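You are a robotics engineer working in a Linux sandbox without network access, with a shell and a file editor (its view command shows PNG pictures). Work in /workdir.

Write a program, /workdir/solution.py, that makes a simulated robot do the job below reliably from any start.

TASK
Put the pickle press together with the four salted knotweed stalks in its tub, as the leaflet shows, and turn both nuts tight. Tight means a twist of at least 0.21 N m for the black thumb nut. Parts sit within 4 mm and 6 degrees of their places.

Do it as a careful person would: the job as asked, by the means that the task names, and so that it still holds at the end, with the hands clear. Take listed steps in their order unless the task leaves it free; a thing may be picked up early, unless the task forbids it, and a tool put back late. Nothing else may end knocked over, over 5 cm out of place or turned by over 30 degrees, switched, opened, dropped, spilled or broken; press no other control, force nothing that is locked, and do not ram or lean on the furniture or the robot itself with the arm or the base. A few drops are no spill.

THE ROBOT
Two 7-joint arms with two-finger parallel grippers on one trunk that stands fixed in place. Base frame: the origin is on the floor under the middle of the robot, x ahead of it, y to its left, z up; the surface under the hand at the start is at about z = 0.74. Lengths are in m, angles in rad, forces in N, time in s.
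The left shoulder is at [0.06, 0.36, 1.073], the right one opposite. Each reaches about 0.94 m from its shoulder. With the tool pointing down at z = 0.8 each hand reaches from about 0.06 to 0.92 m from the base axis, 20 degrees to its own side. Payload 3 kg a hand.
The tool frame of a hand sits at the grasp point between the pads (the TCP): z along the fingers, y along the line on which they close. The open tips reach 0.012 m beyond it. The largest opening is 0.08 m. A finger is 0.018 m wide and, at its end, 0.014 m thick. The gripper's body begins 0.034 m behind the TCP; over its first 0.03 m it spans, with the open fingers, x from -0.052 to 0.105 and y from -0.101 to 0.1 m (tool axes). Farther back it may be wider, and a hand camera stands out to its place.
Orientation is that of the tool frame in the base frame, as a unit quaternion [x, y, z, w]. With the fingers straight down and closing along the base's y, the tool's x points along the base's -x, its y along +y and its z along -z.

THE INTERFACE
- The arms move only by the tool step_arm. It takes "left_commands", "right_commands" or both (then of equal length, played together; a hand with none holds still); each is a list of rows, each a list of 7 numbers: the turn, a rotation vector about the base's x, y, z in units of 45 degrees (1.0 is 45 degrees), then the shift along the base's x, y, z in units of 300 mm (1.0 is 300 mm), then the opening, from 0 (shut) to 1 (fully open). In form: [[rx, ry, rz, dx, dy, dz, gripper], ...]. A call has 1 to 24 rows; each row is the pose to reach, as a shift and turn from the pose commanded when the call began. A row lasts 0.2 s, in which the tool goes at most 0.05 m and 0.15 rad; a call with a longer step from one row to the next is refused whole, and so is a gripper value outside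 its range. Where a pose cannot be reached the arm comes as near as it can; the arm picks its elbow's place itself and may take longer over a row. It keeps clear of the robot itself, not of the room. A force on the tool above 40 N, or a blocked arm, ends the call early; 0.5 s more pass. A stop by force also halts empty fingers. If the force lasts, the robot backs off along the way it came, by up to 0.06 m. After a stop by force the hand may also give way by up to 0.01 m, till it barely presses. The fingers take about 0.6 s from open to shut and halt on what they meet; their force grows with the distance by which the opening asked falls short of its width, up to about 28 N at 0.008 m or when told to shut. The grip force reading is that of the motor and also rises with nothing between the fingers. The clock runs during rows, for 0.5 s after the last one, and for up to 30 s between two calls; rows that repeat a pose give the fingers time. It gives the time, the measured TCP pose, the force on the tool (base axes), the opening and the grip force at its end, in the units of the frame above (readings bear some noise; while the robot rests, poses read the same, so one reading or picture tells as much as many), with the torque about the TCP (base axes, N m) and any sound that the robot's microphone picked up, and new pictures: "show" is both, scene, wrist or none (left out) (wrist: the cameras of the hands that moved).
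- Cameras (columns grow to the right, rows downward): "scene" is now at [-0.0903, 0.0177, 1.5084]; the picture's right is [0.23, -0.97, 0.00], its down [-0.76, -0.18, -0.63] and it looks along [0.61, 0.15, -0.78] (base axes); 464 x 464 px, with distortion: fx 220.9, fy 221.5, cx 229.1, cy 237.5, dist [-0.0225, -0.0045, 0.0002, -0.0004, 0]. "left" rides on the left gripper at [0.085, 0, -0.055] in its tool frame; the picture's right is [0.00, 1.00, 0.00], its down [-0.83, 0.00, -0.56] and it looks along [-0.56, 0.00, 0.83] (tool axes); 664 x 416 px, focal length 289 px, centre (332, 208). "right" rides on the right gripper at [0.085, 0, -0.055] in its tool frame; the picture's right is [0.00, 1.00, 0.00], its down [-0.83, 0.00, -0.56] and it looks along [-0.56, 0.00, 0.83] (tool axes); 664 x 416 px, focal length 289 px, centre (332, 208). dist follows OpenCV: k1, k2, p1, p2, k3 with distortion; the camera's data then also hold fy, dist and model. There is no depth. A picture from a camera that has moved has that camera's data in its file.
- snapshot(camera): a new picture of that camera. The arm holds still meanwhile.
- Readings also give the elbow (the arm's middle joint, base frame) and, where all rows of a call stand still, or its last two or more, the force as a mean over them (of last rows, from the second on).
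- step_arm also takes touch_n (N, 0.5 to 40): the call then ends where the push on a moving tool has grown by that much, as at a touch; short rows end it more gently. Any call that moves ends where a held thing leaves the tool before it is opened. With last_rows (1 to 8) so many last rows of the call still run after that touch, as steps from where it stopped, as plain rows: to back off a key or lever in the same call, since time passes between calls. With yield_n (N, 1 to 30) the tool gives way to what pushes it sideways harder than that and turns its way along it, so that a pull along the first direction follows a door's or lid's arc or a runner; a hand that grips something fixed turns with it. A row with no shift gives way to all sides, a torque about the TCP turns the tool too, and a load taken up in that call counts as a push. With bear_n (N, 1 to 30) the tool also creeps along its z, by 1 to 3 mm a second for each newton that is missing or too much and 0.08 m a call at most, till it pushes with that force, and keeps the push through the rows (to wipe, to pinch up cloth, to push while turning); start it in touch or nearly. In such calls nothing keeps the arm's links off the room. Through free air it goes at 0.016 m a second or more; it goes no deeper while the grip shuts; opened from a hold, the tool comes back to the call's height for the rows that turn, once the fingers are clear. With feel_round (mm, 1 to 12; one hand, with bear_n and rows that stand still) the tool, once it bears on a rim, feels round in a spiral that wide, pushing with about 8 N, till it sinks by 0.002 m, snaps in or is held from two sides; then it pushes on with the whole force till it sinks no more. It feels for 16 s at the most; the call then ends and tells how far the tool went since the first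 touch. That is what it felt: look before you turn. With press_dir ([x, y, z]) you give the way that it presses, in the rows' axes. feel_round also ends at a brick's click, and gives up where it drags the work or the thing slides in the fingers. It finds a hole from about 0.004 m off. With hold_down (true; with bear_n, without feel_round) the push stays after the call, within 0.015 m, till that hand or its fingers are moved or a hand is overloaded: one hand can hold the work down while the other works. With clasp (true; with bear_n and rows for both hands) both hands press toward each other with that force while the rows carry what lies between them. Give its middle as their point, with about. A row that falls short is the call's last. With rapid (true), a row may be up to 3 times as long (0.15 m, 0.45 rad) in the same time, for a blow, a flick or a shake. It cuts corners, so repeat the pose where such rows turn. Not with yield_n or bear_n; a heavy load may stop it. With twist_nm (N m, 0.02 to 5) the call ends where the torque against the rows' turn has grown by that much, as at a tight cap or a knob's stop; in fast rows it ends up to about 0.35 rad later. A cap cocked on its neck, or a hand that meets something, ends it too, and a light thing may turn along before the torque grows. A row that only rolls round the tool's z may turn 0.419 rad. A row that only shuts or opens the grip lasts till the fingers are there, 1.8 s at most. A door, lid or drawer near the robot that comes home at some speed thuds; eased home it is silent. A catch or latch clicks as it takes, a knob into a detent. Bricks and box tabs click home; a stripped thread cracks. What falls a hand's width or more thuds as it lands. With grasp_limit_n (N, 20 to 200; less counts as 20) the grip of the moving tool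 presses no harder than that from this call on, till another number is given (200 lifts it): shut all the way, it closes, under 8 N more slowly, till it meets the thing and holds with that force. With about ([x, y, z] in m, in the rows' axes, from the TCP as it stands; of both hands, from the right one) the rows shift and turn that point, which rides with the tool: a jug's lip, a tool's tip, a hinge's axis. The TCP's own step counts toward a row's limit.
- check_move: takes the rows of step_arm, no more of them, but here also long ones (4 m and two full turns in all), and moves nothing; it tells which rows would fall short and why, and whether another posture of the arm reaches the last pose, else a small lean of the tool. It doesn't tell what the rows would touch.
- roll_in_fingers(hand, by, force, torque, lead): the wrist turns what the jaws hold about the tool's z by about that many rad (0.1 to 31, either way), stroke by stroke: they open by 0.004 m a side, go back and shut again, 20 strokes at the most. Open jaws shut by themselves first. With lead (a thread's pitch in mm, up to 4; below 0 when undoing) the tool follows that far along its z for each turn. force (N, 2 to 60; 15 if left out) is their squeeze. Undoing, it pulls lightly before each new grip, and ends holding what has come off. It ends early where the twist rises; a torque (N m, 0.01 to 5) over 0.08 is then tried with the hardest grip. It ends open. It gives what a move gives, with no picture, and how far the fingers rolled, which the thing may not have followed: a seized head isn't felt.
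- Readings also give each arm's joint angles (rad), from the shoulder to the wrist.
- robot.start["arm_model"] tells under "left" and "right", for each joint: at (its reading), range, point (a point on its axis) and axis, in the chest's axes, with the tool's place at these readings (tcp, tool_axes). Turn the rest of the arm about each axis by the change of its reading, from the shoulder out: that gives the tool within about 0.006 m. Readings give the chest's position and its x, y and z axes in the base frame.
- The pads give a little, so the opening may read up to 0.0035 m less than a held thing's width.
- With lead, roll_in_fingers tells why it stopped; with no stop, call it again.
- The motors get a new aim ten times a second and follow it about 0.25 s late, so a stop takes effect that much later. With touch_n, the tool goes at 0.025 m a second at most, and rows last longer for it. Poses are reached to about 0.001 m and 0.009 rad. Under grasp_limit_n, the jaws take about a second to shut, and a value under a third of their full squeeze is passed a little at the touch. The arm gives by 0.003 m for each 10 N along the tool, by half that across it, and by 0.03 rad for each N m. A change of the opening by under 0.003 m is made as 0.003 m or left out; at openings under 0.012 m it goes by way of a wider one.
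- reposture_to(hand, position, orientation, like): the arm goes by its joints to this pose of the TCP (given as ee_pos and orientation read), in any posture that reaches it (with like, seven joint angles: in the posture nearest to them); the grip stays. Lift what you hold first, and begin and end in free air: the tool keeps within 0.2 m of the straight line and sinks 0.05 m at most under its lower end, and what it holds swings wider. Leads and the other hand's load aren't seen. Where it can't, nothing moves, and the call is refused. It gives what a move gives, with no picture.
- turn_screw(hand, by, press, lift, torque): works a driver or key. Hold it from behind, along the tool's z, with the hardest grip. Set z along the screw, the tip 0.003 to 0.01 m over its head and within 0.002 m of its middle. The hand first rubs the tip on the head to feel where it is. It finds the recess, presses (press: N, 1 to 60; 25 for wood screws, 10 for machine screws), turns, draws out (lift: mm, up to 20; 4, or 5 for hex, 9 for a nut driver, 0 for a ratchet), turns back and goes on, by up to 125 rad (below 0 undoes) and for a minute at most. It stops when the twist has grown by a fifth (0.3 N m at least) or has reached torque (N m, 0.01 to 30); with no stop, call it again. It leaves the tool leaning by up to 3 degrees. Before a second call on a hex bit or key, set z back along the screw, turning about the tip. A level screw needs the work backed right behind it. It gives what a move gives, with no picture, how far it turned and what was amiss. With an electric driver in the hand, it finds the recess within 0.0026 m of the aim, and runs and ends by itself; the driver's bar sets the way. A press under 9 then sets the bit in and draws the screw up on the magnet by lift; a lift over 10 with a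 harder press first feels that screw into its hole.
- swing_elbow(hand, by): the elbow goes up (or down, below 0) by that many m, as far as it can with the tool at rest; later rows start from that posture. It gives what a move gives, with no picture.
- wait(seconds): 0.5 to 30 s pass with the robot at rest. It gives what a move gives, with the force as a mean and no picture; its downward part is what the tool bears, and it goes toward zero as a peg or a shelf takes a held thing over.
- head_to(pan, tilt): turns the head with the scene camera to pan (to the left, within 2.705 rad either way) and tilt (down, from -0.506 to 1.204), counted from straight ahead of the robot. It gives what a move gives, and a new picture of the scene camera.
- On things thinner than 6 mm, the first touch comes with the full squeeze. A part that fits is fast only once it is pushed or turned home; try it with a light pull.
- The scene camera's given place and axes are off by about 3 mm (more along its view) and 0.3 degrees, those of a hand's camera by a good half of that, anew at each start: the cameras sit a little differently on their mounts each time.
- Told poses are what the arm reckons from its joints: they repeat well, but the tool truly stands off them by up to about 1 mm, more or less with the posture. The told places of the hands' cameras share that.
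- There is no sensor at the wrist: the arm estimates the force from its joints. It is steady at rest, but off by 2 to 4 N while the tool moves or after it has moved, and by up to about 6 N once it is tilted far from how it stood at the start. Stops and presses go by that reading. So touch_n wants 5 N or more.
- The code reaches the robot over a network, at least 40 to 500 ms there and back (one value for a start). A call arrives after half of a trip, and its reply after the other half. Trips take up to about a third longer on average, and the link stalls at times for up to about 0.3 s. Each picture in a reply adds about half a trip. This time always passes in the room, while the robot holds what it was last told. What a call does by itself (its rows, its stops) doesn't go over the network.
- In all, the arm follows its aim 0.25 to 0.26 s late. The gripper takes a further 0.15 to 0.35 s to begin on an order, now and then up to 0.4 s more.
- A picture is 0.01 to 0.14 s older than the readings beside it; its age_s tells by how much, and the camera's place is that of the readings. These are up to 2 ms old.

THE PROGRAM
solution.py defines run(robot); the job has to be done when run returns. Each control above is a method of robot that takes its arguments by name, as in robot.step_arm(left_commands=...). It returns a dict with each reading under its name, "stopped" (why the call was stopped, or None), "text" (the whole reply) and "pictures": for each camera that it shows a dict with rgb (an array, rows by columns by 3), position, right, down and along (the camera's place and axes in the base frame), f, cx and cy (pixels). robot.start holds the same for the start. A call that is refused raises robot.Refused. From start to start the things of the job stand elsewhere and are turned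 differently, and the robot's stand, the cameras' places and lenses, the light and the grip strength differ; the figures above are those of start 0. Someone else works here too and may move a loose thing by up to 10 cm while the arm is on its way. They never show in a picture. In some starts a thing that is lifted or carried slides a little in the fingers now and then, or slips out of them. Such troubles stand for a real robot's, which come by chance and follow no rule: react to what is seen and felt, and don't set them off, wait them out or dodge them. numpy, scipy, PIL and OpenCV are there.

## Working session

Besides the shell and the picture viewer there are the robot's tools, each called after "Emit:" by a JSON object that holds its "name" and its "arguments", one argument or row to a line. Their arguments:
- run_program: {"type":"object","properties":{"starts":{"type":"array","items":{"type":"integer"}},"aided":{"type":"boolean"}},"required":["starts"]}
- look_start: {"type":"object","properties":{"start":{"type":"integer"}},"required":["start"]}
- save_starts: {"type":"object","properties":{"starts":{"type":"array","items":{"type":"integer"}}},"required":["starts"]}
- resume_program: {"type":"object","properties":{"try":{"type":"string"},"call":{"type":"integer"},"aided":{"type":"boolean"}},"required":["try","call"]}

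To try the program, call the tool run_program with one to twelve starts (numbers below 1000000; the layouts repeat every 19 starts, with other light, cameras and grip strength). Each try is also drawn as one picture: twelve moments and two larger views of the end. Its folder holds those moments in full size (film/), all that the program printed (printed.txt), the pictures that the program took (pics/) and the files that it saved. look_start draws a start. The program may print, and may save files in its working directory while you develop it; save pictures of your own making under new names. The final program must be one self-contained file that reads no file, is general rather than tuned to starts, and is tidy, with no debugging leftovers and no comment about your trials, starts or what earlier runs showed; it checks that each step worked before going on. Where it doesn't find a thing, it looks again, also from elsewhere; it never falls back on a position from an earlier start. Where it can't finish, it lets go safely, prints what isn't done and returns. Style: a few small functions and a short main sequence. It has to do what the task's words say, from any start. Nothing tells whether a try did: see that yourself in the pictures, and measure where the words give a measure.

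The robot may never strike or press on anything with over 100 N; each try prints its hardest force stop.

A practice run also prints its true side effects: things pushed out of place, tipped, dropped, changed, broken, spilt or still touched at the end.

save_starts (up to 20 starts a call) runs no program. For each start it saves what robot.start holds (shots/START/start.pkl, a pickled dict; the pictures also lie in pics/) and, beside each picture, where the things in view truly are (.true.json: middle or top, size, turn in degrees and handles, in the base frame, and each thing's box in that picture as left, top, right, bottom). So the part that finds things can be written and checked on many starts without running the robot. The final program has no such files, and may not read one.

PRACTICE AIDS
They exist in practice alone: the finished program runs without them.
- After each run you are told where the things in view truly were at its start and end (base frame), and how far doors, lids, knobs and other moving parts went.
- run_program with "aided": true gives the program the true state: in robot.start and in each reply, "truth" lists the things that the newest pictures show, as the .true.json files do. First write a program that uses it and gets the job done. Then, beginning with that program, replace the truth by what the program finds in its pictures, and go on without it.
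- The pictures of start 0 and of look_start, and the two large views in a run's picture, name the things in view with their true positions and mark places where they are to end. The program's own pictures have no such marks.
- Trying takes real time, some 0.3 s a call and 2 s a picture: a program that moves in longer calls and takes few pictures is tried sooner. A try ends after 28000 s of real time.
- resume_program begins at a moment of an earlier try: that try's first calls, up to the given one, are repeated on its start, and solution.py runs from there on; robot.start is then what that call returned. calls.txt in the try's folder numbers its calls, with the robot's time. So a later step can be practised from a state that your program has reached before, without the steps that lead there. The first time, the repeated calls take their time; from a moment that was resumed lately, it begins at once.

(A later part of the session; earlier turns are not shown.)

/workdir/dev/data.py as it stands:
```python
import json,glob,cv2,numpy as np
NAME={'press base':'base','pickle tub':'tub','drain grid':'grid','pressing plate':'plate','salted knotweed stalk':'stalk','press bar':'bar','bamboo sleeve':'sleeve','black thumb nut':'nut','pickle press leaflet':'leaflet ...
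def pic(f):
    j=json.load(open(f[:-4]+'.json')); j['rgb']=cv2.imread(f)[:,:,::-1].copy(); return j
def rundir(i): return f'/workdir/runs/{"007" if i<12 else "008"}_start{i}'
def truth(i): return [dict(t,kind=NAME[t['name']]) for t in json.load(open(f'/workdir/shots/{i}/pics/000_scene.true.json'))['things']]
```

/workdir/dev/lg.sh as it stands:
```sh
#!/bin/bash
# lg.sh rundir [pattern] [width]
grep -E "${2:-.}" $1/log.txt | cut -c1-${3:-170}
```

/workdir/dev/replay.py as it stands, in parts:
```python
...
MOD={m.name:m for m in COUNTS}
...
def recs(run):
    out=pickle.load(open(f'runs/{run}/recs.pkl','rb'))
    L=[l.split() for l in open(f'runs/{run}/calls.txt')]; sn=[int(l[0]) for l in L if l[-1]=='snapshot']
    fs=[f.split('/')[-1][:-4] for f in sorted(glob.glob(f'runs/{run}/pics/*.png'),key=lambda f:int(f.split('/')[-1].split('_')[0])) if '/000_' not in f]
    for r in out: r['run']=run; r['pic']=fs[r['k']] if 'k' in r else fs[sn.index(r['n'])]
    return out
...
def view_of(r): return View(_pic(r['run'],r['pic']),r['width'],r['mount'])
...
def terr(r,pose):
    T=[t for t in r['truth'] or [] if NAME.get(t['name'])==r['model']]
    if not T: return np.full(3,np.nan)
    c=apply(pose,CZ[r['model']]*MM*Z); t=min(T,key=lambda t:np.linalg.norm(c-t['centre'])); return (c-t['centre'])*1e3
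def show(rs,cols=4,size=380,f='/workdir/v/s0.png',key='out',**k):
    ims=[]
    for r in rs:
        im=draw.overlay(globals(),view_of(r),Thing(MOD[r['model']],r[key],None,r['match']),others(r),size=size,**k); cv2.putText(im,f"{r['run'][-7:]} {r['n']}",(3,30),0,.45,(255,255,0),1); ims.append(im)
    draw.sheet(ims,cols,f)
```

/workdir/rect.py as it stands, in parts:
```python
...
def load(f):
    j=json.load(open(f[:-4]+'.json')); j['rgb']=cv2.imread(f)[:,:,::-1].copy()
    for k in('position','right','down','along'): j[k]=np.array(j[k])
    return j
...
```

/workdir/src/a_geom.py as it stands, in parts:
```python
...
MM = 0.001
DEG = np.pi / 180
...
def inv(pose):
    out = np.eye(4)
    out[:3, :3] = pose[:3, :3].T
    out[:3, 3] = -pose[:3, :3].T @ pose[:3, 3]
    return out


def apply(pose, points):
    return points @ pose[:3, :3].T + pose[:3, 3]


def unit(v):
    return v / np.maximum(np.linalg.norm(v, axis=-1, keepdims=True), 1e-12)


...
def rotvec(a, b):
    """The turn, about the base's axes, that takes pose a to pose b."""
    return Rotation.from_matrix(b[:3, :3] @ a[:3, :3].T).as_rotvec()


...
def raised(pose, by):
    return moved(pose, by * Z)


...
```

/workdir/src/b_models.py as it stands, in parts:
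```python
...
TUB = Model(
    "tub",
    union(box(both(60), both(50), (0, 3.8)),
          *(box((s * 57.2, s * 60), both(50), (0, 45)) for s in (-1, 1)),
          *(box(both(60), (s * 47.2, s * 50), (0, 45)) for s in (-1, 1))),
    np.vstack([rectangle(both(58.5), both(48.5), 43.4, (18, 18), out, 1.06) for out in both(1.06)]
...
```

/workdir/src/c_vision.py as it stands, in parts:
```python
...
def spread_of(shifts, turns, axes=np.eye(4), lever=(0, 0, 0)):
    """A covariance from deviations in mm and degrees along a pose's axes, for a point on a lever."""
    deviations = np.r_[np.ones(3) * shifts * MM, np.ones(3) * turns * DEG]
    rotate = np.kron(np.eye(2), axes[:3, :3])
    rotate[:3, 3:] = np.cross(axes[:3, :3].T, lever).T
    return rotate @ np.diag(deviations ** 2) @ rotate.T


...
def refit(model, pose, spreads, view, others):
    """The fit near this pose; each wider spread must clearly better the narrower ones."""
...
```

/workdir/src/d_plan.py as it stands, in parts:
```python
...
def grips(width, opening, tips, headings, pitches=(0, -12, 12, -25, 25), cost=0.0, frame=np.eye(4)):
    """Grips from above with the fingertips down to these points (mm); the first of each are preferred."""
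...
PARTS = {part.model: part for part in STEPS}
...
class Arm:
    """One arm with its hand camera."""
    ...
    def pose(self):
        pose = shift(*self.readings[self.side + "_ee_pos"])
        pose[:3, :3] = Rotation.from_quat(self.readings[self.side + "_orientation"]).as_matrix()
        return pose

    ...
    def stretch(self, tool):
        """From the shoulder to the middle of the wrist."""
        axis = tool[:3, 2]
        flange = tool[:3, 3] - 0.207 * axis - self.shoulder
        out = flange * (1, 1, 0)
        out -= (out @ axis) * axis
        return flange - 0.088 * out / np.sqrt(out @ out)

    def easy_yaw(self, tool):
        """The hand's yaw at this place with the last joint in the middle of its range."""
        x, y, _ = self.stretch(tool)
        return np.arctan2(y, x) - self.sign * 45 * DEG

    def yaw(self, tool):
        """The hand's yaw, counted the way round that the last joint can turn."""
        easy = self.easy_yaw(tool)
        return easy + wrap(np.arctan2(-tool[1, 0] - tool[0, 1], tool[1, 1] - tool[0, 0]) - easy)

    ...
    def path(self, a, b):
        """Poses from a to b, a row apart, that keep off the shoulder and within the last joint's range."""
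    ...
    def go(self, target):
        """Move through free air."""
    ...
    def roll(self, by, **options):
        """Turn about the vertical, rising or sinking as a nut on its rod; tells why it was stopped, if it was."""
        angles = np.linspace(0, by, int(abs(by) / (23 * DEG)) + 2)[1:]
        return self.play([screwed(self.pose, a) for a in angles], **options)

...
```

```bash
cd /workdir && sed -n 376,392p runs/021_start32/calls.txt; cat dev/build.py; cat > /tmp/x.py <<'E'
def run(robot):
    rd=dict(robot.start); arm=Arm(robot,rd,'right'); arm.opening=0.046
    np.set_printoptions(suppress=True,precision=3,linewidth=200)
    def st(tag): 
        e=np.array(rd['right_elbow']); w=arm.stretch(arm.pose); side=np.cross(Z,unit(w*(1,1,0)))@(e-arm.shoulder)
        print(tag,'el',e,'side %.3f'%side,'q',np.array(rd['right_joint angles']),'yaw %.0f'%((arm.yaw(arm.pose)-arm.easy_yaw(arm.pose))/DEG),rd['stopped'] or '')
    st('start'); print(arm.pose[:3,3])
    p=raised(arm.pose,0.03); arm.go(p); st('up')
    def to(a):
        arm.roll(arm.easy_yaw(p)+a*DEG-arm.yaw(arm.pose)); 
    for k in range(3):
        to(120); st('w'); to(-120); st('s')
    rd.update(robot.swing_elbow(hand='right',by=0.1)); st('swing'); print(rd['text'][:300]); print(arm.pose[:3,3])
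    for k in range(4):
        to(90); st('w90'); to(-90); st('s90')
    rd.update(robot.swing_elbow(hand='right',by=0.1)); st('swing')
    for k in range(4):
        to(60); st('w60'); to(-120); st('s120')
    rd.update(robot.swing_elbow(hand='right',by=0.1)); st('swing')
    for k in range(3):
        to(120); st('w120'); to(-60); st('s60')
E
python3 dev/build.py final /tmp/x.py
```

```text
376 482.8 s step_arm
377 484.4 s step_arm
378 485.2 s step_arm
379 486.0 s step_arm
380 486.8 s step_arm
381 487.6 s step_arm
382 488.4 s step_arm
383 489.2 s step_arm
384 490.0 s step_arm
385 491.9 s step_arm
386 495.9 s step_arm
387 497.1 s step_arm
388 499.9 s step_arm
389 501.7 s step_arm
390 505.9 s step_arm
391 507.6 s step_arm
392 508.4 s step_arm
import glob,sys
def source(upto='z'): return ''.join(open(f).read() for f in sorted(glob.glob('/workdir/src/*.py')) if f.split('/')[-1][0]<=upto)
if __name__=='__main__':
    s=source(); print(len(s.split('\n')),'lines')
    if 'final' not in sys.argv: s+=open('/workdir/dev/hook.py').read()
    for f in sys.argv[1:]:
        if f.endswith('.py'): s+=open(f).read()
    compile(s,'s','exec'); open('/workdir/solution.py','w').write(s)
1541 lines
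```

Emit:
{"name": "resume_program", "arguments": {
  "try": "runs/021_start32",
  "call": 383
}}

```text
start 32: the program ran to its end; ended at 559 s after 32 calls; force stops 0; side effects: none; picture: runs/022_start32/film.png
truly, at the start (base frame, m): press base middle [0.391, -0.057, 0.798], turned -95.0 degrees; pickle tub middle [0.607, 0.34, 0.762], turned 118.0 degrees; drain grid middle [0.303, 0.345, 0.758], turned -66.0 degrees; pressing plate middle [0.298, 0.181, 0.767], turned -167.0 degrees; salted knotweed stalk middle [0.398, 0.16, 0.757], turned -90.0 degrees; salted knotweed stalk middle [0.426, 0.16, 0.757], turned -90.0 degrees; salted knotweed stalk middle [0.454, 0.16, 0.757], turned -90.0 degrees; salted knotweed stalk middle [0.552, 0.181, 0.748], turned -109.0 degrees; press bar middle [0.385, -0.295, 0.757], turned 0.0 degrees; bamboo sleeve middle [0.497, -0.112, 0.771], turned -61.0 degrees; bamboo sleeve middle [0.42, -0.23, 0.78], turned -90.0 degrees; black thumb nut middle [0.354, -0.211, 0.757], turned 135.0 degrees; black thumb nut middle [0.265, -0.135, 0.748], turned -173.0 degrees; pickle press leaflet middle [0.718, -0.075, 0.873], turned -97.0 degrees; fittings board middle [0.385, -0.26, 0.753], turned -90.0 degrees; pickling board middle [0.385, 0.235, 0.749], turned -90.0 degrees
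truly, at the end (base frame, m): press base middle [0.393, -0.06, 0.798], turned -96.0 degrees; pickle tub middle [0.392, -0.059, 0.782], turned 84.0 degrees; drain grid middle [0.393, -0.058, 0.773], turned -96.0 degrees; pressing plate middle [0.393, -0.059, 0.803], turned -96.0 degrees; salted knotweed stalk middle [0.389, -0.096, 0.776], turned 174.0 degrees; press bar middle [0.393, -0.06, 0.829], turned 84.0 degrees; bamboo sleeve middle [0.385, -0.143, 0.791], turned -72.0 degrees; bamboo sleeve middle [0.402, 0.022, 0.791], turned -97.0 degrees; black thumb nut middle [0.401, 0.023, 0.846], turned 142.0 degrees; black thumb nut middle [0.385, -0.143, 0.853], turned 174.0 degrees; fittings board middle [0.385, -0.26, 0.753], turned -90.0 degrees; pickle press leaflet middle [0.718, -0.075, 0.873], turned -97.0 degrees; pickling board middle [0.385, 0.235, 0.749], turned -90.0 degrees
el [ 0.223 -0.539  1.292] side -0.240 q [-1.18   0.824  1.639  2.66  -1.121  0.955 -1.592] yaw 90 
s90 el [ 0.142 -0.401  1.387] side -0.080 q [-1.452  0.257  1.958  2.733 -0.456  0.555  1.124] yaw -91 
w90 el [ 0.224 -0.54   1.291] side -0.241 q [-1.178  0.829  1.641  2.656 -1.121  0.963 -1.599] yaw 91 
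s90 el [ 0.143 -0.401  1.386] side -0.080 q [-1.442  0.258  1.946  2.731 -0.461  0.555  1.126] yaw -91 
w90 el [ 0.224 -0.541  1.29 ] side -0.242 q [-1.178  0.833  1.639  2.656 -1.121  0.963 -1.597] yaw 91 
s90 el [ 0.145 -0.404  1.385] side -0.084 q [-1.424  0.269  1.927  2.73  -0.478  0.564  1.14 ] yaw -91 
w90 el [ 0.223 -0.541  1.29 ] side -0.241 q [-1.182  0.831  1.641  2.658 -1.121  0.962 -1.602] yaw 91 
s90 el [ 0.143 -0.403  1.386] side -0.082 q [-1.436  0.264  1.939  2.731 -0.471  0.559  1.134] yaw -91 
swing el [ 0.133 -0.386  1.39 ] side -0.062 q [-1.548  0.213  2.068  2.738 -0.365  0.536  1.049] yaw -90 
w60 el [ 0.192 -0.485  1.344] side -0.177 q [-1.223  0.569  1.684  2.684 -0.904  0.757 -1.204] yaw 60 
s120 el [ 0.126 -0.377  1.392] side -0.051 q [-1.651  0.185  2.183  2.745 -0.302  0.52   1.543] yaw -121 
w60 el [ 0.192 -0.485  1.345] side -0.177 q [-1.225  0.567  1.688  2.686 -0.901  0.754 -1.211] yaw 61 
s120 el [ 0.126 -0.375  1.392] side -0.049 q [-1.658  0.18   2.19   2.745 -0.298  0.52   1.541] yaw -121 
w60 el [ 0.191 -0.485  1.345] side -0.177 q [-1.229  0.565  1.688  2.688 -0.897  0.752 -1.215] yaw 61 
s120 el [ 0.126 -0.376  1.392] side -0.050 q [-1.66   0.182  2.192  2.749 -0.291  0.515  1.52 ] yaw -120 
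w60 el [ 0.19  -0.48   1.348] side -0.172 q [-1.229  0.552  1.693  2.688 -0.883  0.745 -1.21 ] yaw 60 
s120 el [ 0.126 -0.376  1.392] side -0.050 q [-1.66   0.183  2.192  2.747 -0.3    0.52   1.525] yaw -120 
swing el [ 0.126 -0.376  1.392] side -0.050 q [-1.66   0.183  2.19   2.747 -0.3    0.52   1.52 ] yaw -120 
w120 el [ 0.216 -0.529  1.305] side -0.227 q [-1.19   0.766  1.646  2.665 -1.075  0.902 -2.133] yaw 120 
s60 el [ 0.137 -0.391  1.389] side -0.069 q [-1.496  0.229  2.012  2.737 -0.408  0.545  0.562] yaw -61 
w120 el [ 0.217 -0.528  1.305] side -0.227 q [-1.189  0.766  1.644  2.665 -1.077  0.904 -2.15 ] yaw 121 
s60 el [ 0.137 -0.392  1.389] side -0.070 q [-1.503  0.23   2.018  2.737 -0.407  0.545  0.567] yaw -61 
w120 el [ 0.216 -0.529  1.305] side -0.227 q [-1.189  0.768  1.648  2.665 -1.075  0.909 -2.152] yaw 121 
s60 el [ 0.137 -0.393  1.389] side -0.070 q [-1.499  0.232  2.012  2.737 -0.41   0.546  0.578] yaw -61
```

```bash
cd /workdir && head -14 runs/022_start32/printed.txt | cut -c1-420
```

```text
start el [ 0.245 -0.542  1.271] side -0.254 q [-1.098  0.88   1.515  2.646 -1.243  0.951 -1.386] yaw 82 
[ 0.385 -0.143  0.862]
up el [ 0.229 -0.551  1.277] side -0.253 q [-1.175  0.887  1.635  2.655 -1.162  1.007 -1.424] yaw 82 
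w el [ 0.24  -0.568  1.249] side -0.273 q [-1.162  0.993  1.63   2.644 -1.225  1.094 -2.058] yaw 120 
s el [ 0.146 -0.405  1.385] side -0.085 q [-1.417  0.271  1.916  2.73  -0.492  0.56   1.676] yaw -121 
w el [ 0.239 -0.568  1.25 ] side -0.272 q [-1.166  0.993  1.632  2.648 -1.229  1.089 -2.07 ] yaw 121 
s el [ 0.147 -0.407  1.384] side -0.087 q [-1.407  0.279  1.906  2.73  -0.501  0.564  1.681] yaw -121 
w el [ 0.24  -0.569  1.249] side -0.274 q [-1.164  0.997  1.63   2.646 -1.23   1.096 -2.068] yaw 121 
s el [ 0.148 -0.409  1.384] side -0.089 q [-1.401  0.284  1.897  2.728 -0.51   0.567  1.682] yaw -121 
swing el [ 0.134 -0.388  1.39 ] side -0.065 q [-1.536  0.218  2.053  2.738 -0.375  0.538  1.581] yaw -120 
t: 506.1
left_ee_pos: [0.4103, 0.5997, 1.0512]
left_orientation: [0.003, 1.0, 0.003, -0.002]
left_wrist_force: [0.0, -0.7, -1.1]
```

```bash
cd /workdir && dev/lg.sh runs/021_start21 . 200 | head -75
```

```text
[12 11s] identify True lea0.64 pic0.95 fit0.97 pla0.93 bar0.88 gri0.97 tub0.80 sta0.89 sta0.87 sta0.71 sta0.68 nut0.90 nut0.80 sle0.88 sle0.90 seated 0 | 
[15 22s] PICK tub left at [0.441 0.381 0.749] g[0] cost 0.3 lean 0,0
[18 27s]  refit tub m0.84 d[-0.2  1.6  0.1] r[-0.1  0.   0. ] err[-0.5  0.6  0.4] yaw-91
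[23 34s]  picked True 0.0025
[26 38s]  refit tub held m0.38/0.68 d[ 0.4  1.  -5.2] r[-1.5 -0.8 -0.2] err[-0.5  2.9  8.1] yaw-84
[26 38s]  refit press m0.72/0.75 d[-1.2  1.   0. ] r[0.1 0.1 0.1] err[-0.7 -0.3  0. ] yaw-84
[26 38s]  refit base m0.74 d[-0.1  0.1  0. ] r[0.1 0.1 0. ] err[-0.8 -0.2  0. ] yaw-84
[28 39s]  refit tub held m0.69/0.71 d[ 0.1 -0.2 -0.3] r[-0.6 -0.1 -0. ] err[-0.6  2.3  7.3] yaw-83
[28 39s]  refit press m0.85 d[0.  0.3 0.1] r[ 0.  -0.1  0.1] err[-0.9  0.2  0.1] yaw-84
[28 39s]  refit base m0.85 d[0.  0.  0.1] r[ 0.  -0.1 -0. ] err[-0.9  0.2  0.1] yaw-84
[31 42s]   step {'touch_n': 8} stopped in row 1 (left hand): the force on the tool changed by as much as was asked; the c  T -0.09 F [1.5, 0.6, -1.5] w 0.0025 q7 -0.654 z 0.8147
[32 44s]   step {'touch_n': 8} stopped in row 1 (left hand): the force on the tool changed by as much as was asked; the c  T -0.09 F [-0.1, 1.4, -1.9] w 0.0025 q7 -0.656 z 0.8133
[32 44s]  lead_in False d[-0.4  0.4 12.4] r[ 3.2  4.9 -0.3]
[33 44s]  insert False d[-3.9  3.  22.8] r[ 3.2  4.9 -0.3]
[36 47s]  refit tub held m0.64/0.77 d[-0.  -0.8  0.1] r[-0.7  0.1  0.1] err[-0.3  1.8  7.7] yaw-83
[36 47s]  refit press m0.75/0.74 d[ 0.2 -0.3  0.1] r[-0.   0.1  0.1] err[-0.5  0.   0.1] yaw-84
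[36 47s]  refit base m0.74 d[ 0.  -0.   0.1] r[-0.   0.1 -0. ] err[-0.5 -0.   0.1] yaw-84
[38 48s]  refit tub held m0.70/0.72 d[ 0.1 -0.3 -0.3] r[-0.8 -0.2  0. ] err[-0.6  2.4  7.6] yaw-83
[38 48s]  refit press m0.80/0.79 d[-0.3  0.1  0.1] r[ 0.   0.  -0.1] err[-0.8 -0.   0.1] yaw-84
[38 48s]  refit base m0.80 d[-0.   0.   0.1] r[ 0.  0. -0.] err[-0.8 -0.   0.1] yaw-84
[41 52s]   step {'touch_n': 8} stopped in row 1 (left hand): the force on the tool changed by as much as was asked; the c  T -0.08 F [-0.7, 0.6, -1.7] w 0.0025 q7 -0.625 z 0.8142
[42 53s]   step {'touch_n': 8} stopped in row 1 (left hand): the force on the tool changed by as much as was asked; the c  T -0.02 F [1.6, 1.8, -1.5] w 0.0025 q7 -0.625 z 0.8128
[43 54s]   step {'touch_n': 8} stopped in row 1 (left hand): the force on the tool changed by as much as was asked; the c  T -0.04 F [1.4, 0.2, -2.0] w 0.0025 q7 -0.623 z 0.8108
[43 54s]  lead_in False d[-0.2  1.5  9.8] r[3.2 5.  0.1]
[44 55s]  insert False d[-4.   3.2 22.4] r[3.  5.  0.1]
[47 57s]  refit tub held m0.66/0.71 d[ 0.4 -2.1 -0.2] r[-2.4 -0.4  0. ] err[-0.9  2.2  6.8] yaw-84
[47 57s]  refit press m0.72/0.72 d[ 0.4 -0.1  0.2] r[0.  0.  0.2] err[-0.5 -0.1  0.2] yaw-84
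[47 57s]  refit base m0.72 d[ 0.  -0.   0.2] r[0. 0. 0.] err[-0.4 -0.1  0.2] yaw-84
[49 59s]  refit tub held m0.68/0.74 d[-0.  -0.1  0.5] r[-0.3 -0.  -0. ] err[-0.3  2.   7.9] yaw-83
[49 59s]  refit press m0.78/0.79 d[-0.4  0.2  0.1] r[ 0.1  0.  -0.2] err[-0.8  0.1  0.1] yaw-84
[49 59s]  refit base m0.79 d[-0.   0.   0.1] r[0.1 0.  0. ] err[-0.8  0.1  0.1] yaw-84
[52 62s]   step {'touch_n': 8} stopped in row 1 (left hand): the force on the tool changed by as much as was asked; the c  T -0.02 F [1.9, 1.8, -1.6] w 0.0025 q7 -0.59 z 0.8125
[53 64s]   step {'touch_n': 8} stopped in row 1 (left hand): the force on the tool changed by as much as was asked; the c  T 0.0 F [1.1, 1.7, -1.7] w 0.0025 q7 -0.583 z 0.8119
[53 64s]  lead_in False d[-0.5  0.9 11.3] r[ 3.2  4.8 -0.1]
[54 64s]  insert False d[-3.7  3.9 22.4] r[ 3.2  5.2 -0.2]
[57 66s]  refit tub held m0.68/0.72 d[ 0.1 -0.8 -0.2] r[-1.  -0.1  0.1] err[-0.   1.8  6.8] yaw-84
[57 66s]  refit press m0.74/0.74 d[ 0.2 -0.   0. ] r[0.  0.  0.1] err[-0.6  0.1  0. ] yaw-84
[57 66s]  refit base m0.74 d[0. 0. 0.] r[0. 0. 0.] err[-0.6  0.1  0. ] yaw-84
[59 68s]  refit tub held m0.66/0.77 d[-0.1 -0.3 -0.5] r[-0.9  0.  -0.1] err[-0.8  1.8  6.5] yaw-84
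[59 68s]  refit press m0.80/0.79 d[-0.1 -0.  -0. ] r[ 0. -0. -0.] err[-0.8  0.1 -0. ] yaw-84
[59 68s]  refit base m0.80 d[-0. -0. -0.] r[ 0. -0. -0.] err[-0.8  0.1 -0. ] yaw-84
[62 72s]   step {'touch_n': 8} stopped in row 1 (left hand): the force on the tool changed by as much as was asked; the c  T 0.05 F [0.6, 2.5, -1.8] w 0.0025 q7 -0.545 z 0.8141
[63 73s]   step {'touch_n': 8} stopped in row 1 (left hand): the force on the tool changed by as much as was asked; the c  T 0.04 F [1.8, 0.3, -1.7] w 0.0025 q7 -0.543 z 0.8126
[64 74s]   step {'touch_n': 8} stopped in row 1 (left hand): the force on the tool changed by as much as was asked; the c  T -0.03 F [-0.1, 0.4, -0.7] w 0.0025 q7 -0.552 z 0.8116
[64 74s]  lead_in False d[ 0.1  0.5 10.3] r[2.8 4.8 0. ]
[65 75s]  insert False d[-4.5  3.1 22. ] r[3.3 4.8 0.1]
[68 77s]  refit tub held m0.66/0.64 d[ 0.1 -0.8 -0.1] r[-0.6 -0.   0.1] err[-0.2  1.5  6.5] yaw-84
[68 77s]  refit press m0.76/0.76 d[ 0.1 -0.2  0.1] r[0. 0. 0.] err[-0.7 -0.2  0.1] yaw-84
[68 77s]  refit base m0.76 d[ 0.  -0.   0.1] r[0. 0. 0.] err[-0.7 -0.2  0.1] yaw-84
[70 79s]  refit tub held m0.67/0.77 d[-0.  -0.3 -0.1] r[-0.9  0.  -0.1] err[-0.3  1.2  5.9] yaw-84
[70 79s]  refit press m0.78/0.78 d[0.  0.2 0. ] r[ 0.  -0.  -0.1] err[-0.7 -0.   0. ] yaw-84
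[70 79s]  refit base m0.78 d[-0.  0.  0.] r[ 0. -0. -0.] err[-0.7 -0.   0. ] yaw-84
[73 82s]   step {'touch_n': 8} stopped in row 1 (left hand): the force on the tool changed by as much as was asked; the c  T -0.02 F [1.6, 2.3, -1.7] w 0.0025 q7 -0.527 z 0.8131
[74 83s]   step {'touch_n': 8} stopped in row 1 (left hand): the force on the tool changed by as much as was asked; the c  T 0.0 F [0.7, 1.7, 0.9] w 0.0025 q7 -0.525 z 0.8116
[75 84s]   step {'touch_n': 8} stopped in row 1 (left hand): the force on the tool changed by as much as was asked; the c  T -0.11 F [0.7, 2.2, -0.7] w 0.0025 q7 -0.525 z 0.8117
[75 84s]  lead_in False d[ 0.1  0.9 10.1] r[ 3.4  4.8 -0.3]
[76 86s]  insert False d[-4.3  4.  21.6] r[3.4 5.  0.1]
[76 86s] TROUBLE the tub does not go into its place
[77 88s] SET DOWN [0.43  0.371 0.749]
[81 93s]  refit tub held m0.68/0.73 d[-0.1 -1.  -0.1] r[-1.1  0.2  0. ] err[-0.2  1.5  5.7] yaw-90
[83 95s]   step {'touch_n': 8} stopped in row 1 (left hand): the force on the tool changed by as much as was asked; the c  T -0.08 F [0.6, 1.4, -0.1] w 0.0025 q7 -1.094 z 0.7973
[84 96s]   step {'touch_n': 8} stopped in row 1 (left hand): the force on the tool changed by as much as was asked; the c  T -0.11 F [1.6, 2.3, 0.9] w 0.0025 q7 -1.087 z 0.7972
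[99 117s] identify True lea0.61 pic0.94 fit0.95 pla0.93 bar0.83 gri0.97 tub0.78 sta0.94 sta0.89 sta0.74 sta0.63 nut0.91 nut0.81 sle0.91 sle0.91 seated 0 | 
[102 127s] PICK tub left at [0.431 0.37  0.749] g[0] cost 0.3 lean 1,0
[105 133s]  refit tub m0.77/0.78 d[-1.   0.6  0.1] r[-0.4  0.1 -0.1] err[-0.8  0.1  0.5] yaw-90
[110 140s]  picked True 0.003
[113 145s]  refit tub held m0.75/0.83 d[ 0.2 -0.7 -0.4] r[-1.1 -0.2 -0.1] err[0.2 0.9 0.1] yaw-84
[113 145s]  refit press m0.75/0.76 d[-0.1  1.1 -0. ] r[0.1 0.  0.2] err[ 0. -0. -0.] yaw-84
[113 145s]  refit base m0.76 d[-0.   0.1  0. ] r[0.1 0.  0. ] err[0.  0.1 0. ] yaw-84
[115 147s]  refit tub held m0.81 d[ 0.  -0.2 -0.2] r[-0.2 -0.  -0. ] err[-0.7  0.1  0. ] yaw-84
[115 147s]  refit press m0.74/0.74 d[-0.7 -0.3  0.1] r[-0.   0.1 -0.1] err[-0.6 -0.1  0.1] yaw-84
[115 147s]  refit base m0.74 d[-0.1 -0.   0.1] r[-0.   0.1  0. ] err[-0.7 -0.1  0.1] yaw-84
[122 154s]  lead_in True d[ 1.8 -1.5  1. ] r[-0.4  0.3  0.2]
[122 154s]  insert True d[ 1.6 -2.   1.3] r[-0.4  0.3  0.2]
[126 158s]  refit press m0.67/0.78 d[ 1.4 -1.1  0.1] r[ 0.  -0.1 -0.1] err[-0.4  0.7  0.1] yaw-84
```

View /workdir/runs/021_start21/film.png

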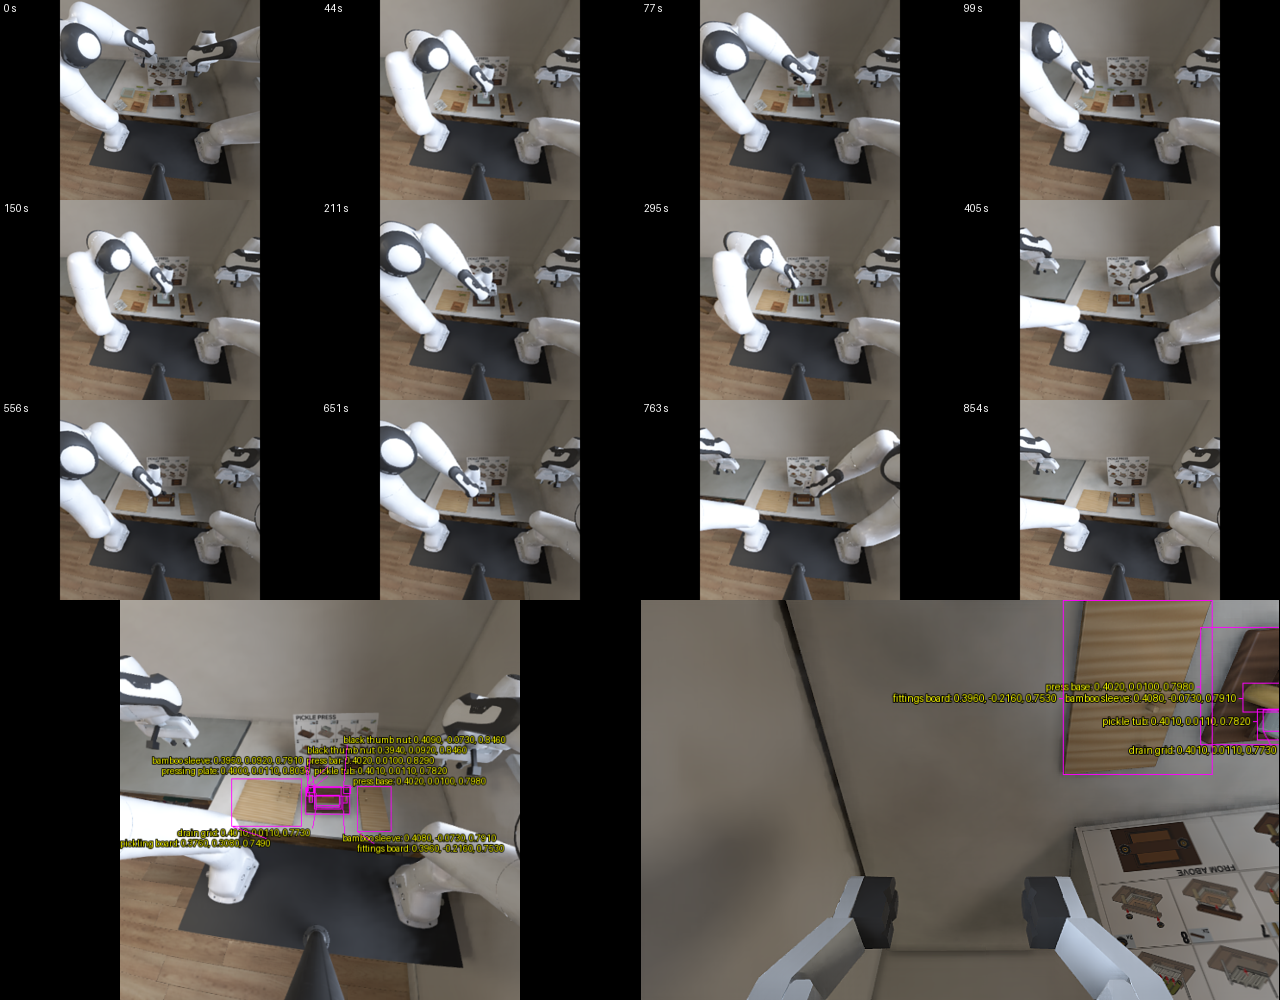

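```bash
cd /workdir && cat > /tmp/a.py <<'E'
exec(open('dev/replay.py').read())
R=[r for r in recs('021_start21') if r['model']=='tub']
for r in R[:14]:
    v=view_of(r); h=inv(v.tool)@r['out']
    T=[t for t in r['truth'] if NAME.get(t['name'])=='tub'][0]
    print(r['n'],apply(inv(v.tool),np.array(T['centre'])).round(4)*1e3, (apply(h,22.5*MM*Z)*1e3).round(1), (rotvec(inv(PARTS[TUB].grips[0].pose),h)/DEG).round(1), {k:T[k] for k in T if k not in('name','centre','box')})
show([R[1],R[2],R[10],R[13]],cols=2,size=600)
E
python3 /tmp/a.py
```

```text
18 [  0.8 -48.5  79.8] [  1.4 -49.1  79.4] [ 0.3 -0.3  0.3] {'size': [0.12, 0.1, 0.045], 'yaw': -91.0, 'tilt': 0, 'foot_top_z': [0.749, 0.794]}
26 [ -2.1 -48.2  27.1] [  0.7 -48.4  19. ] [-0.6 -1.5  0.2] {'size': [0.12, 0.1, 0.045], 'yaw': -84.0, 'tilt': 1, 'foot_top_z': [0.866, 0.913]}
28 [ -1.8 -48.   26.5] [  0.8 -48.3  19.2] [-0.7 -2.2  0.3] {'size': [0.12, 0.1, 0.045], 'yaw': -83.0, 'tilt': 2, 'foot_top_z': [0.767, 0.816]}
36 [ -1.9 -48.3  26.8] [  0.3 -48.4  19.2] [-0.5 -2.9  0.2] {'size': [0.12, 0.1, 0.045], 'yaw': -83.0, 'tilt': 1, 'foot_top_z': [0.872, 0.918]}
38 [ -2.6 -47.9  26.9] [  0.2 -48.4  19.4] [-0.6 -3.7  0.1] {'size': [0.12, 0.1, 0.045], 'yaw': -83.0, 'tilt': 1, 'foot_top_z': [0.769, 0.816]}
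47 [ -3.7 -47.6  26.2] [ -1.  -48.3  19.6] [-0.8 -6.1  0.1] {'size': [0.12, 0.1, 0.045], 'yaw': -84.0, 'tilt': 2, 'foot_top_z': [0.871, 0.92]}
49 [ -3.7 -48.1  26.6] [ -0.9 -48.3  19. ] [-0.8 -6.4  0.2] {'size': [0.12, 0.1, 0.045], 'yaw': -83.0, 'tilt': 1, 'foot_top_z': [0.769, 0.817]}
57 [ -3.9 -48.4  25.8] [ -1.3 -48.3  19.2] [-0.8 -7.4  0.1] {'size': [0.12, 0.1, 0.045], 'yaw': -84.0, 'tilt': 0, 'foot_top_z': [0.873, 0.918]}
59 [ -4.  -47.7  26. ] [ -1.3 -48.3  19.8] [-0.6 -8.3  0.2] {'size': [0.12, 0.1, 0.045], 'yaw': -84.0, 'tilt': 1, 'foot_top_z': [0.769, 0.815]}
68 [ -4.3 -48.2  26. ] [ -1.9 -48.3  19.8] [-0.6 -8.9  0.1] {'size': [0.12, 0.1, 0.045], 'yaw': -84.0, 'tilt': 0, 'foot_top_z': [0.873, 0.919]}
70 [ -3.9 -48.1  25.5] [ -1.9 -48.3  19.9] [-0.5 -9.8  0.2] {'size': [0.12, 0.1, 0.045], 'yaw': -84.0, 'tilt': 0, 'foot_top_z': [0.771, 0.817]}
81 [ -4.9 -48.1  25.3] [ -2.5 -48.4  19.9] [ -0.3 -10.8   0.2] {'size': [0.12, 0.1, 0.045], 'yaw': -90.0, 'tilt': 1, 'foot_top_z': [0.762, 0.809]}
105 [  0.1 -49.2  79.9] [  0.2 -49.9  79.4] [ 0.3 -0.4  0.3] {'size': [0.12, 0.1, 0.045], 'yaw': -90.0, 'tilt': 0, 'foot_top_z': [0.749, 0.794]}
113 [ -0.9 -48.9  14.7] [ -0.1 -48.5  14.6] [-0.1 -1.1  0.1] {'size': [0.12, 0.1, 0.045], 'yaw': -84.0, 'tilt': 1, 'foot_top_z': [0.879, 0.925]}
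```

View /workdir/v/s0.png

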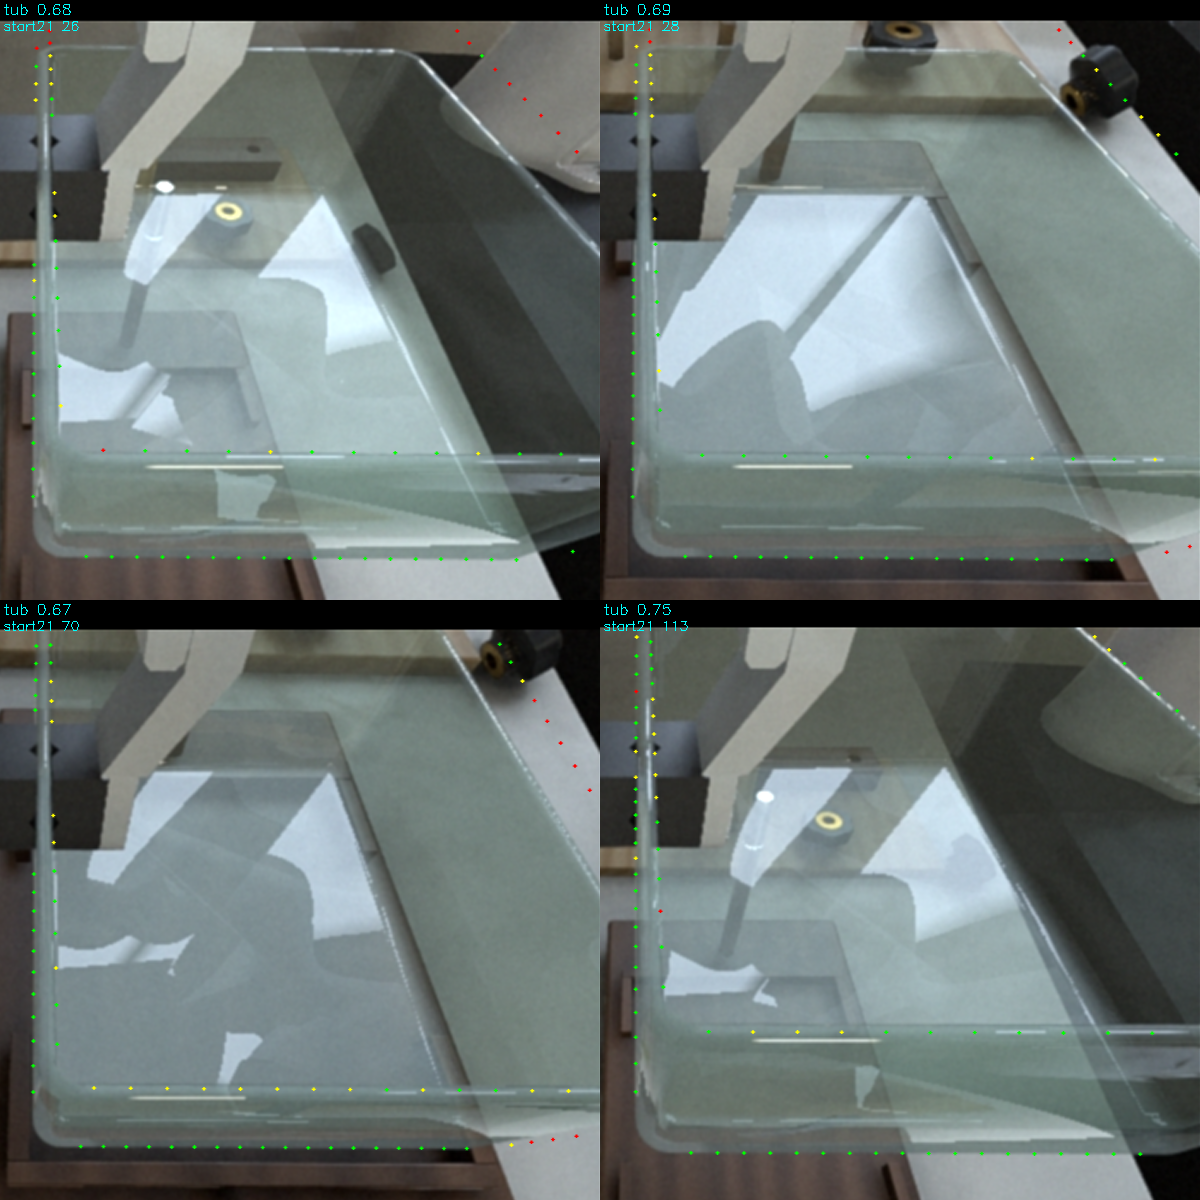

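```bash
cd /workdir && cat > /tmp/a.py <<'E'
exec(open('dev/replay.py').read())
import os
np.set_printoptions(suppress=True,linewidth=200)
runs=[os.path.basename(d) for d in sorted(glob.glob('runs/01[5-9]_*')+glob.glob('runs/02[01]_*')) if os.path.exists(d+'/recs.pkl')]
H=[]
for run in runs:
    try: R=recs(run)
    except Exception as e: print(run,'skip',e); continue
    for r in R:
        if not r['others'] and r['truth'] and r['model']!='base':
            T=[t for t in r['truth'] if NAME.get(t['name'])==r['model']]
            if not T: continue
            r['e0'],r['e1']=terr(r,r['pose']),terr(r,r['out']); H.append(r)
pickle.dump(H,open('/tmp/H.pkl','wb'))
print(len(runs),len(H))
for r in H:
    if np.abs(r['e0']).max()>3 or np.abs(r['e1']).max()>2.5: print(r['run'],r['n'],r['model'],r['e0'].round(1),r['e1'].round(1),round(r['match'],2))
E
python3 /tmp/a.py | head -90
```

```text
14 368
019_start19 99 stalk [ 0.7 -0.4 -0.4] [ 3.5 -0.7 -3.1] 0.83
019_start19 257 sleeve [-1.1  0.1  3.8] [-1.2 -0.4  1. ] 0.9
019_start19 278 bar [-0.4  0.2  6. ] [-1.4  0.3  0.1] 0.86
019_start32 158 stalk [ 0.4 -0.3 -0.8] [ 0.1 -2.6 -2.8] 0.76
019_start32 297 bar [ 0.4  1.5 -5.1] [-0.2 -3.1 -0.3] 0.83
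019_start32 308 bar [-0.5 -3.   0.3] [-0.5 -3.   0.4] 0.86
019_start32 319 bar [-0.5 -2.8  0.2] [-0.5 -2.8  0.2] 0.86
019_start32 330 bar [-0.2 -3.   0.2] [-0.2 -3.   0.2] 0.86
019_start32 341 bar [-3.1  0.3 -0.3] [-3.2  0.3 -0.3] 0.84
021_start21 26 tub [-0.6  1.2 13.4] [-0.5  2.9  8.1] 0.68
021_start21 28 tub [-0.6  2.3  7.6] [-0.6  2.3  7.3] 0.69
021_start21 36 tub [-0.3  2.3  7.7] [-0.3  1.8  7.7] 0.64
021_start21 38 tub [-0.7  2.4  7.9] [-0.6  2.4  7.6] 0.7
021_start21 47 tub [-1.1  3.4  7. ] [-0.9  2.2  6.8] 0.66
021_start21 49 tub [-0.3  2.   7.3] [-0.3  2.   7.9] 0.68
021_start21 57 tub [-0.1  2.2  7. ] [-0.   1.8  6.8] 0.68
021_start21 59 tub [-0.7  1.7  7.1] [-0.8  1.8  6.5] 0.66
021_start21 68 tub [-0.3  2.1  6.6] [-0.2  1.5  6.5] 0.66
021_start21 70 tub [-0.3  1.1  6. ] [-0.3  1.2  5.9] 0.67
021_start21 81 tub [-0.2  2.1  5.8] [-0.2  1.5  5.7] 0.68
021_start29 94 stalk [-0.1 -0.1  3.1] [2.  0.4 2.5] 0.9
021_start36 124 stalk [-0.1 -0.6  0.2] [-0.1 -2.7 -2. ] 0.91
021_start38 156 plate [-0.9  0.3  6.1] [-1.   0.3  0.2] 0.92
```

```bash
cd /workdir && cat > /tmp/a.py <<'E'
exec(open('dev/replay.py').read())
np.set_printoptions(suppress=True,linewidth=200)
H=pickle.load(open('/tmp/H.pkl','rb'))
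V={'A':(((1.1, 0.3, 1.0), (0.7, 1.2, 0.7)), ((4, 0.5, 4), (1.5, 8, 2))),
   'B':(((1.1, 0.3, 1.0), (0.7, 1.2, 0.7)), ((1.5, 0.4, 8), (1, 2, 1)), ((4, 0.5, 4), (1.5, 8, 2))),
   'C':(((1.1, 0.3, 1.0), (0.7, 1.2, 0.7)), ((3, 0.5, 8), (1.5, 6, 2)))}
E={k:[] for k in V}
for r in H:
    if r['run']=='021_start21' and 28<r['n']<100: continue
    v=view_of(r); pose=r['pose']; row={}
    for k,S in V.items():
        sp=[spread_of(a,b,v.tool,pose[:3,3]-v.tool[:3,3]) for a,b in S]
        t=refit(MOD[r['model']],pose,sp,v,[]); e=terr(r,t.pose); E[k].append(np.linalg.norm(e)); row[k]=(e.round(1),round(t.match,2))
    if max(np.linalg.norm(x[0]) for x in row.values())>2.5 or np.abs(r['e0']).max()>3: print(r['run'],r['n'],r['model'],r['e0'].round(1),row)
for k in V: print(k,np.mean(E[k]),np.percentile(E[k],[50,90,99]))
E
time python3 /tmp/a.py | sed 's/array//g; s/np.float[0-9]*//g' | head -60
```

```text
019_start19 99 stalk [ 0.7 -0.4 -0.4] {'A': (([ 3.3, -0.7, -2.9]), (0.87)), 'B': (([ 3.3, -0.7, -2.9]), (0.87)), 'C': (([ 3.3, -0.7, -2.9]), (0.85))}
019_start19 257 sleeve [-1.1  0.1  3.8] {'A': (([-1.2, -0.4,  1. ]), (0.9)), 'B': (([-0.9,  0.1,  0.4]), (0.91)), 'C': (([-1. , -0.1,  0.6]), (0.92))}
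019_start19 278 bar [-0.4  0.2  6. ] {'A': (([-1.4,  0.3,  0.1]), (0.86)), 'B': (([-1.1,  0.3, -0. ]), (0.85)), 'C': (([-1.2,  0.3,  0. ]), (0.87))}
019_start32 297 bar [ 0.4  1.5 -5.1] {'A': (([-0.2, -3.1, -0.3]), (0.83)), 'B': (([ 0.3,  1.3, -0.2]), (0.82)), 'C': (([ 0.2,  0.6, -0.2]), (0.91))}
019_start32 308 bar [-0.5 -3.   0.3] {'A': (([-0.5, -3.4,  0.3]), (0.89)), 'B': (([-0.5, -3.4,  0.3]), (0.89)), 'C': (([-0.5, -3.4,  0.3]), (0.89))}
019_start32 319 bar [-0.5 -2.8  0.2] {'A': (([-0.5, -3. ,  0.3]), (0.76)), 'B': (([-0.5, -3. ,  0.3]), (0.76)), 'C': (([-0.5, -3. ,  0.3]), (0.76))}
019_start32 330 bar [-0.2 -3.   0.2] {'A': (([-0.2, -3.5,  0.1]), (0.9)), 'B': (([-0.2, -3.5,  0.1]), (0.9)), 'C': (([-0.2, -3.5,  0.1]), (0.9))}
019_start32 341 bar [-3.1  0.3 -0.3] {'A': (([-2.7,  0.3, -0.2]), (0.86)), 'B': (([-2.7,  0.3, -0.2]), (0.86)), 'C': (([-2.7,  0.3, -0.2]), (0.86))}
019_start33 100 stalk [ 0.4  0.2 -0.7] {'A': (([ 0.2, -1.4, -3.7]), (0.84)), 'B': (([ 0.2, -1.4, -3.7]), (0.84)), 'C': (([ 0.1, -0.9, -1.8]), (0.8))}
021_start21 26 tub [-0.6  1.2 13.4] {'A': (([-0.5,  2.9,  8.1]), (0.68)), 'B': (([-0.4,  1.7,  4.3]), (0.63)), 'C': (([-0.3,  1.3,  1. ]), (0.57))}
021_start21 28 tub [-0.6  2.3  7.6] {'A': (([-0.6,  2.3,  7.3]), (0.69)), 'B': (([-0.6,  2.3,  7.3]), (0.69)), 'C': (([-0.6,  2.3,  7.3]), (0.69))}
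021_start29 26 stalk [-0.5  0.3 -0.1] {'A': (([ 1.6,  0.4, -2.4]), (0.83)), 'B': (([ 1.6,  0.4, -2.4]), (0.83)), 'C': (([ 1.6,  0.4, -2.5]), (0.83))}
021_start29 94 stalk [-0.1 -0.1  3.1] {'A': (([2. , 0.4, 2.5]), (0.9)), 'B': (([0.7, 0.1, 1.3]), (0.88)), 'C': (([1.1, 0.1, 1.6]), (0.88))}
021_start36 124 stalk [-0.1 -0.6  0.2] {'A': (([-0.1, -2.7, -2. ]), (0.91)), 'B': (([-0.1, -2.7, -2. ]), (0.91)), 'C': (([-0.1, -2.7, -2.1]), (0.93))}
021_start38 156 plate [-0.9  0.3  6.1] {'A': (([-1. ,  0.3,  0.2]), (0.92)), 'B': (([-0.9,  0.3,  0.1]), (0.94)), 'C': (([-0.9,  0.3,  0.1]), (0.95))}
A 0.97306316661011 [0.81180003 1.49499918 3.67525592]
B 0.946852143352876 [0.81021381 1.4671973  3.67525592]
C 0.9348034355715834 [0.81398742 1.4671973  3.41201765]
real	0m37.047s
user	0m36.513s
sys	0m0.445s
```

```bash
cd /workdir && dev/lg.sh runs/021_start35 . 230 | awk -F'[][ ]' '$2>128 && $2<200' | head -40; cat > /tmp/a.py <<'E'
exec(open('dev/replay.py').read())
R=[r for r in recs('021_start35') if r['model']=='stalk' and 130<r['n']<155]
H=pickle.load(open('/tmp/H.pkl','rb'))
R+=[r for r in H if (r['run'],r['n']) in (('019_start19',99),('021_start36',124))]
show(R,cols=3,size=420)
print([t for t in R[-3]['truth'] if 'stalk' in t['name']])
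E
python3 /tmp/a.py
```

```text
[131 170s] PICK stalk right at [ 0.594 -0.16   0.748] g[0] cost 4.8 lean 30,0
[134 175s]  refit stalk m0.87 d[-0.8  0.2  0.2] r[ 0.   0.  -0.1] err[ 1.  -0.2  0.3] yaw-76
[138 182s]  picked True 0.0706
[141 187s]  refit stalk held m0.94 d[ 0.  -0.2  0. ] r[-0.1 -0.   0. ] err[-0.5  0.1 -0.2] yaw7
[141 187s]  refit press m0.77/0.79 d[-0.8 -0.7 -0. ] r[-0.   0.1 -0. ] err[-0.4  0.6 -0. ] yaw-83
[141 187s]  refit base m0.75 d[ 0.1 -0.1 -0.1] r[-0.   0.  -0.1] err[-0.4  0.5 -0.1] yaw-83
[143 188s]  refit stalk held m0.88 d[-0.  0.  0.] r[-0. -0.  0.] err[-0.7  0.3 -0.1] yaw7
[143 188s]  refit press m0.67/0.64 d[-0.3  0.2  0. ] r[0. 0. 0.] err[-0.7  0.7  0. ] yaw-83
[143 188s]  refit base m0.67 d[ 0.  -0.2 -0.1] r[-0.  0. -0.] err[-0.7  0.6 -0.1] yaw-83
[146 192s]  insert True d[-0.3  0.2 30.6] r[0.1 0.1 0.1]
[150 196s]  refit press m0.74/0.74 d[-0.3 -0.   0. ] r[-0.   0.  -0.1] err[-1.   0.5  0. ] yaw-83
[150 196s]  refit base m0.76 d[ 0.2 -0.  -0. ] r[ 0. -0. -0.] err[-0.8  0.4 -0. ] yaw-83
[150 196s]  refit stalk m0.48/0.87 d[-0.2  2.7  4.6] r[-0.1  0.2  0.3] err[-1.   1.9  4.6] yaw7
[150 196s] TROUBLE the stalk does not sit in its place
[163 214s] identify True lea0.81 pic0.78 fit0.82 pla0.85 bar0.95 sta0.92 nut0.91 nut0.90 sle0.83 sle0.87 seated 5 | 
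[163 214s] TROUBLE no stalk can be taken
[175 245s] identify True lea0.81 pic0.77 fit0.81 pla0.87 bar0.96 nut0.91 nut0.86 sle0.87 sle0.88 seated 6 | 
[178 257s] PICK plate right at [0.356 0.079 0.749] g[0] cost 0.3 lean 0,0
[181 260s]  refit plate m0.87 d[0.5 1.2 0.4] r[-0.  -0.3 -0. ] err[-0.1  0.4 -0. ] yaw9
[186 268s]  picked True 0.0238
[189 272s]  refit plate held m0.91 d[ 0.  -0.2  0.5] r[-0.8 -0.1 -0.2] err[-0.7 -0.3  0.2] yaw96
[189 272s]  refit press m0.60/0.66 d[-0.7  1.   0. ] r[-0.  -0.1  0.1] err[-0.1 -0.3  0. ] yaw-83
[189 272s]  refit base m0.76 d[-0.   0.1 -0. ] r[ 0.  -0.   0.1] err[-0.1 -0.2 -0. ] yaw-83
[191 274s]  refit plate held m0.95 d[0.  0.  0.1] r[-0.  -0.1 -0. ] err[-0.5 -0.3  1. ] yaw97
[191 274s]  refit press m0.58/0.67 d[-0.5  1.   0.2] r[ 0.1  0.  -0.1] err[-0.5  0.7  0.2] yaw-83
[191 274s]  refit base m0.77 d[ 0.  -0.4 -0.1] r[-0.  -0.1  0.1] err[-0.6  0.5 -0.1] yaw-83
[197 281s]   step {'touch_n': 8} stopped in row 1 (right hand): the force on the tool changed by as much as was asked; the   T 0.04 F [-0.6, 0.5, 1.6] w 0.0238 q7 -0.894 z 0.8174
[197 281s]  lead_in True d[-1.4  1.2  1. ] r[-0.1 -0.2  0.1]
[197 281s]  insert True d[-1.3  1.1  1. ] r[-0.1 -0.2  0.1]
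[{'name': 'salted knotweed stalk', 'centre': [0.45, -0.097, 0.776], 'size': [0.074, 0.017, 0.017], 'yaw': 7.0, 'tilt': 7, 'foot_top_z': [0.767, 0.786]}, {'name': 'salted knotweed stalk', 'centre': [0.447, -0.072, 0.776], 'size': [0.074, 0.017, 0.017], 'yaw': -173.0, 'tilt': 8, 'foot_top_z': [0.767, 0.786]}, {'name': 'salted knotweed stalk', 'centre': [0.453, -0.124, 0.776], 'size': [0.074, 0.017, 0.017], 'yaw': -172.0, 'tilt': 7, 'foot_top_z': [0.767, 0.786]}, {'name': 'salted knotweed stalk', 'centre': [0.456, -0.149, 0.776], 'size': [0.074, 0.017, 0.017], 'yaw': 7.0, 'tilt': 23, 'foot_top_z': [0.765, 0.788]}]
```

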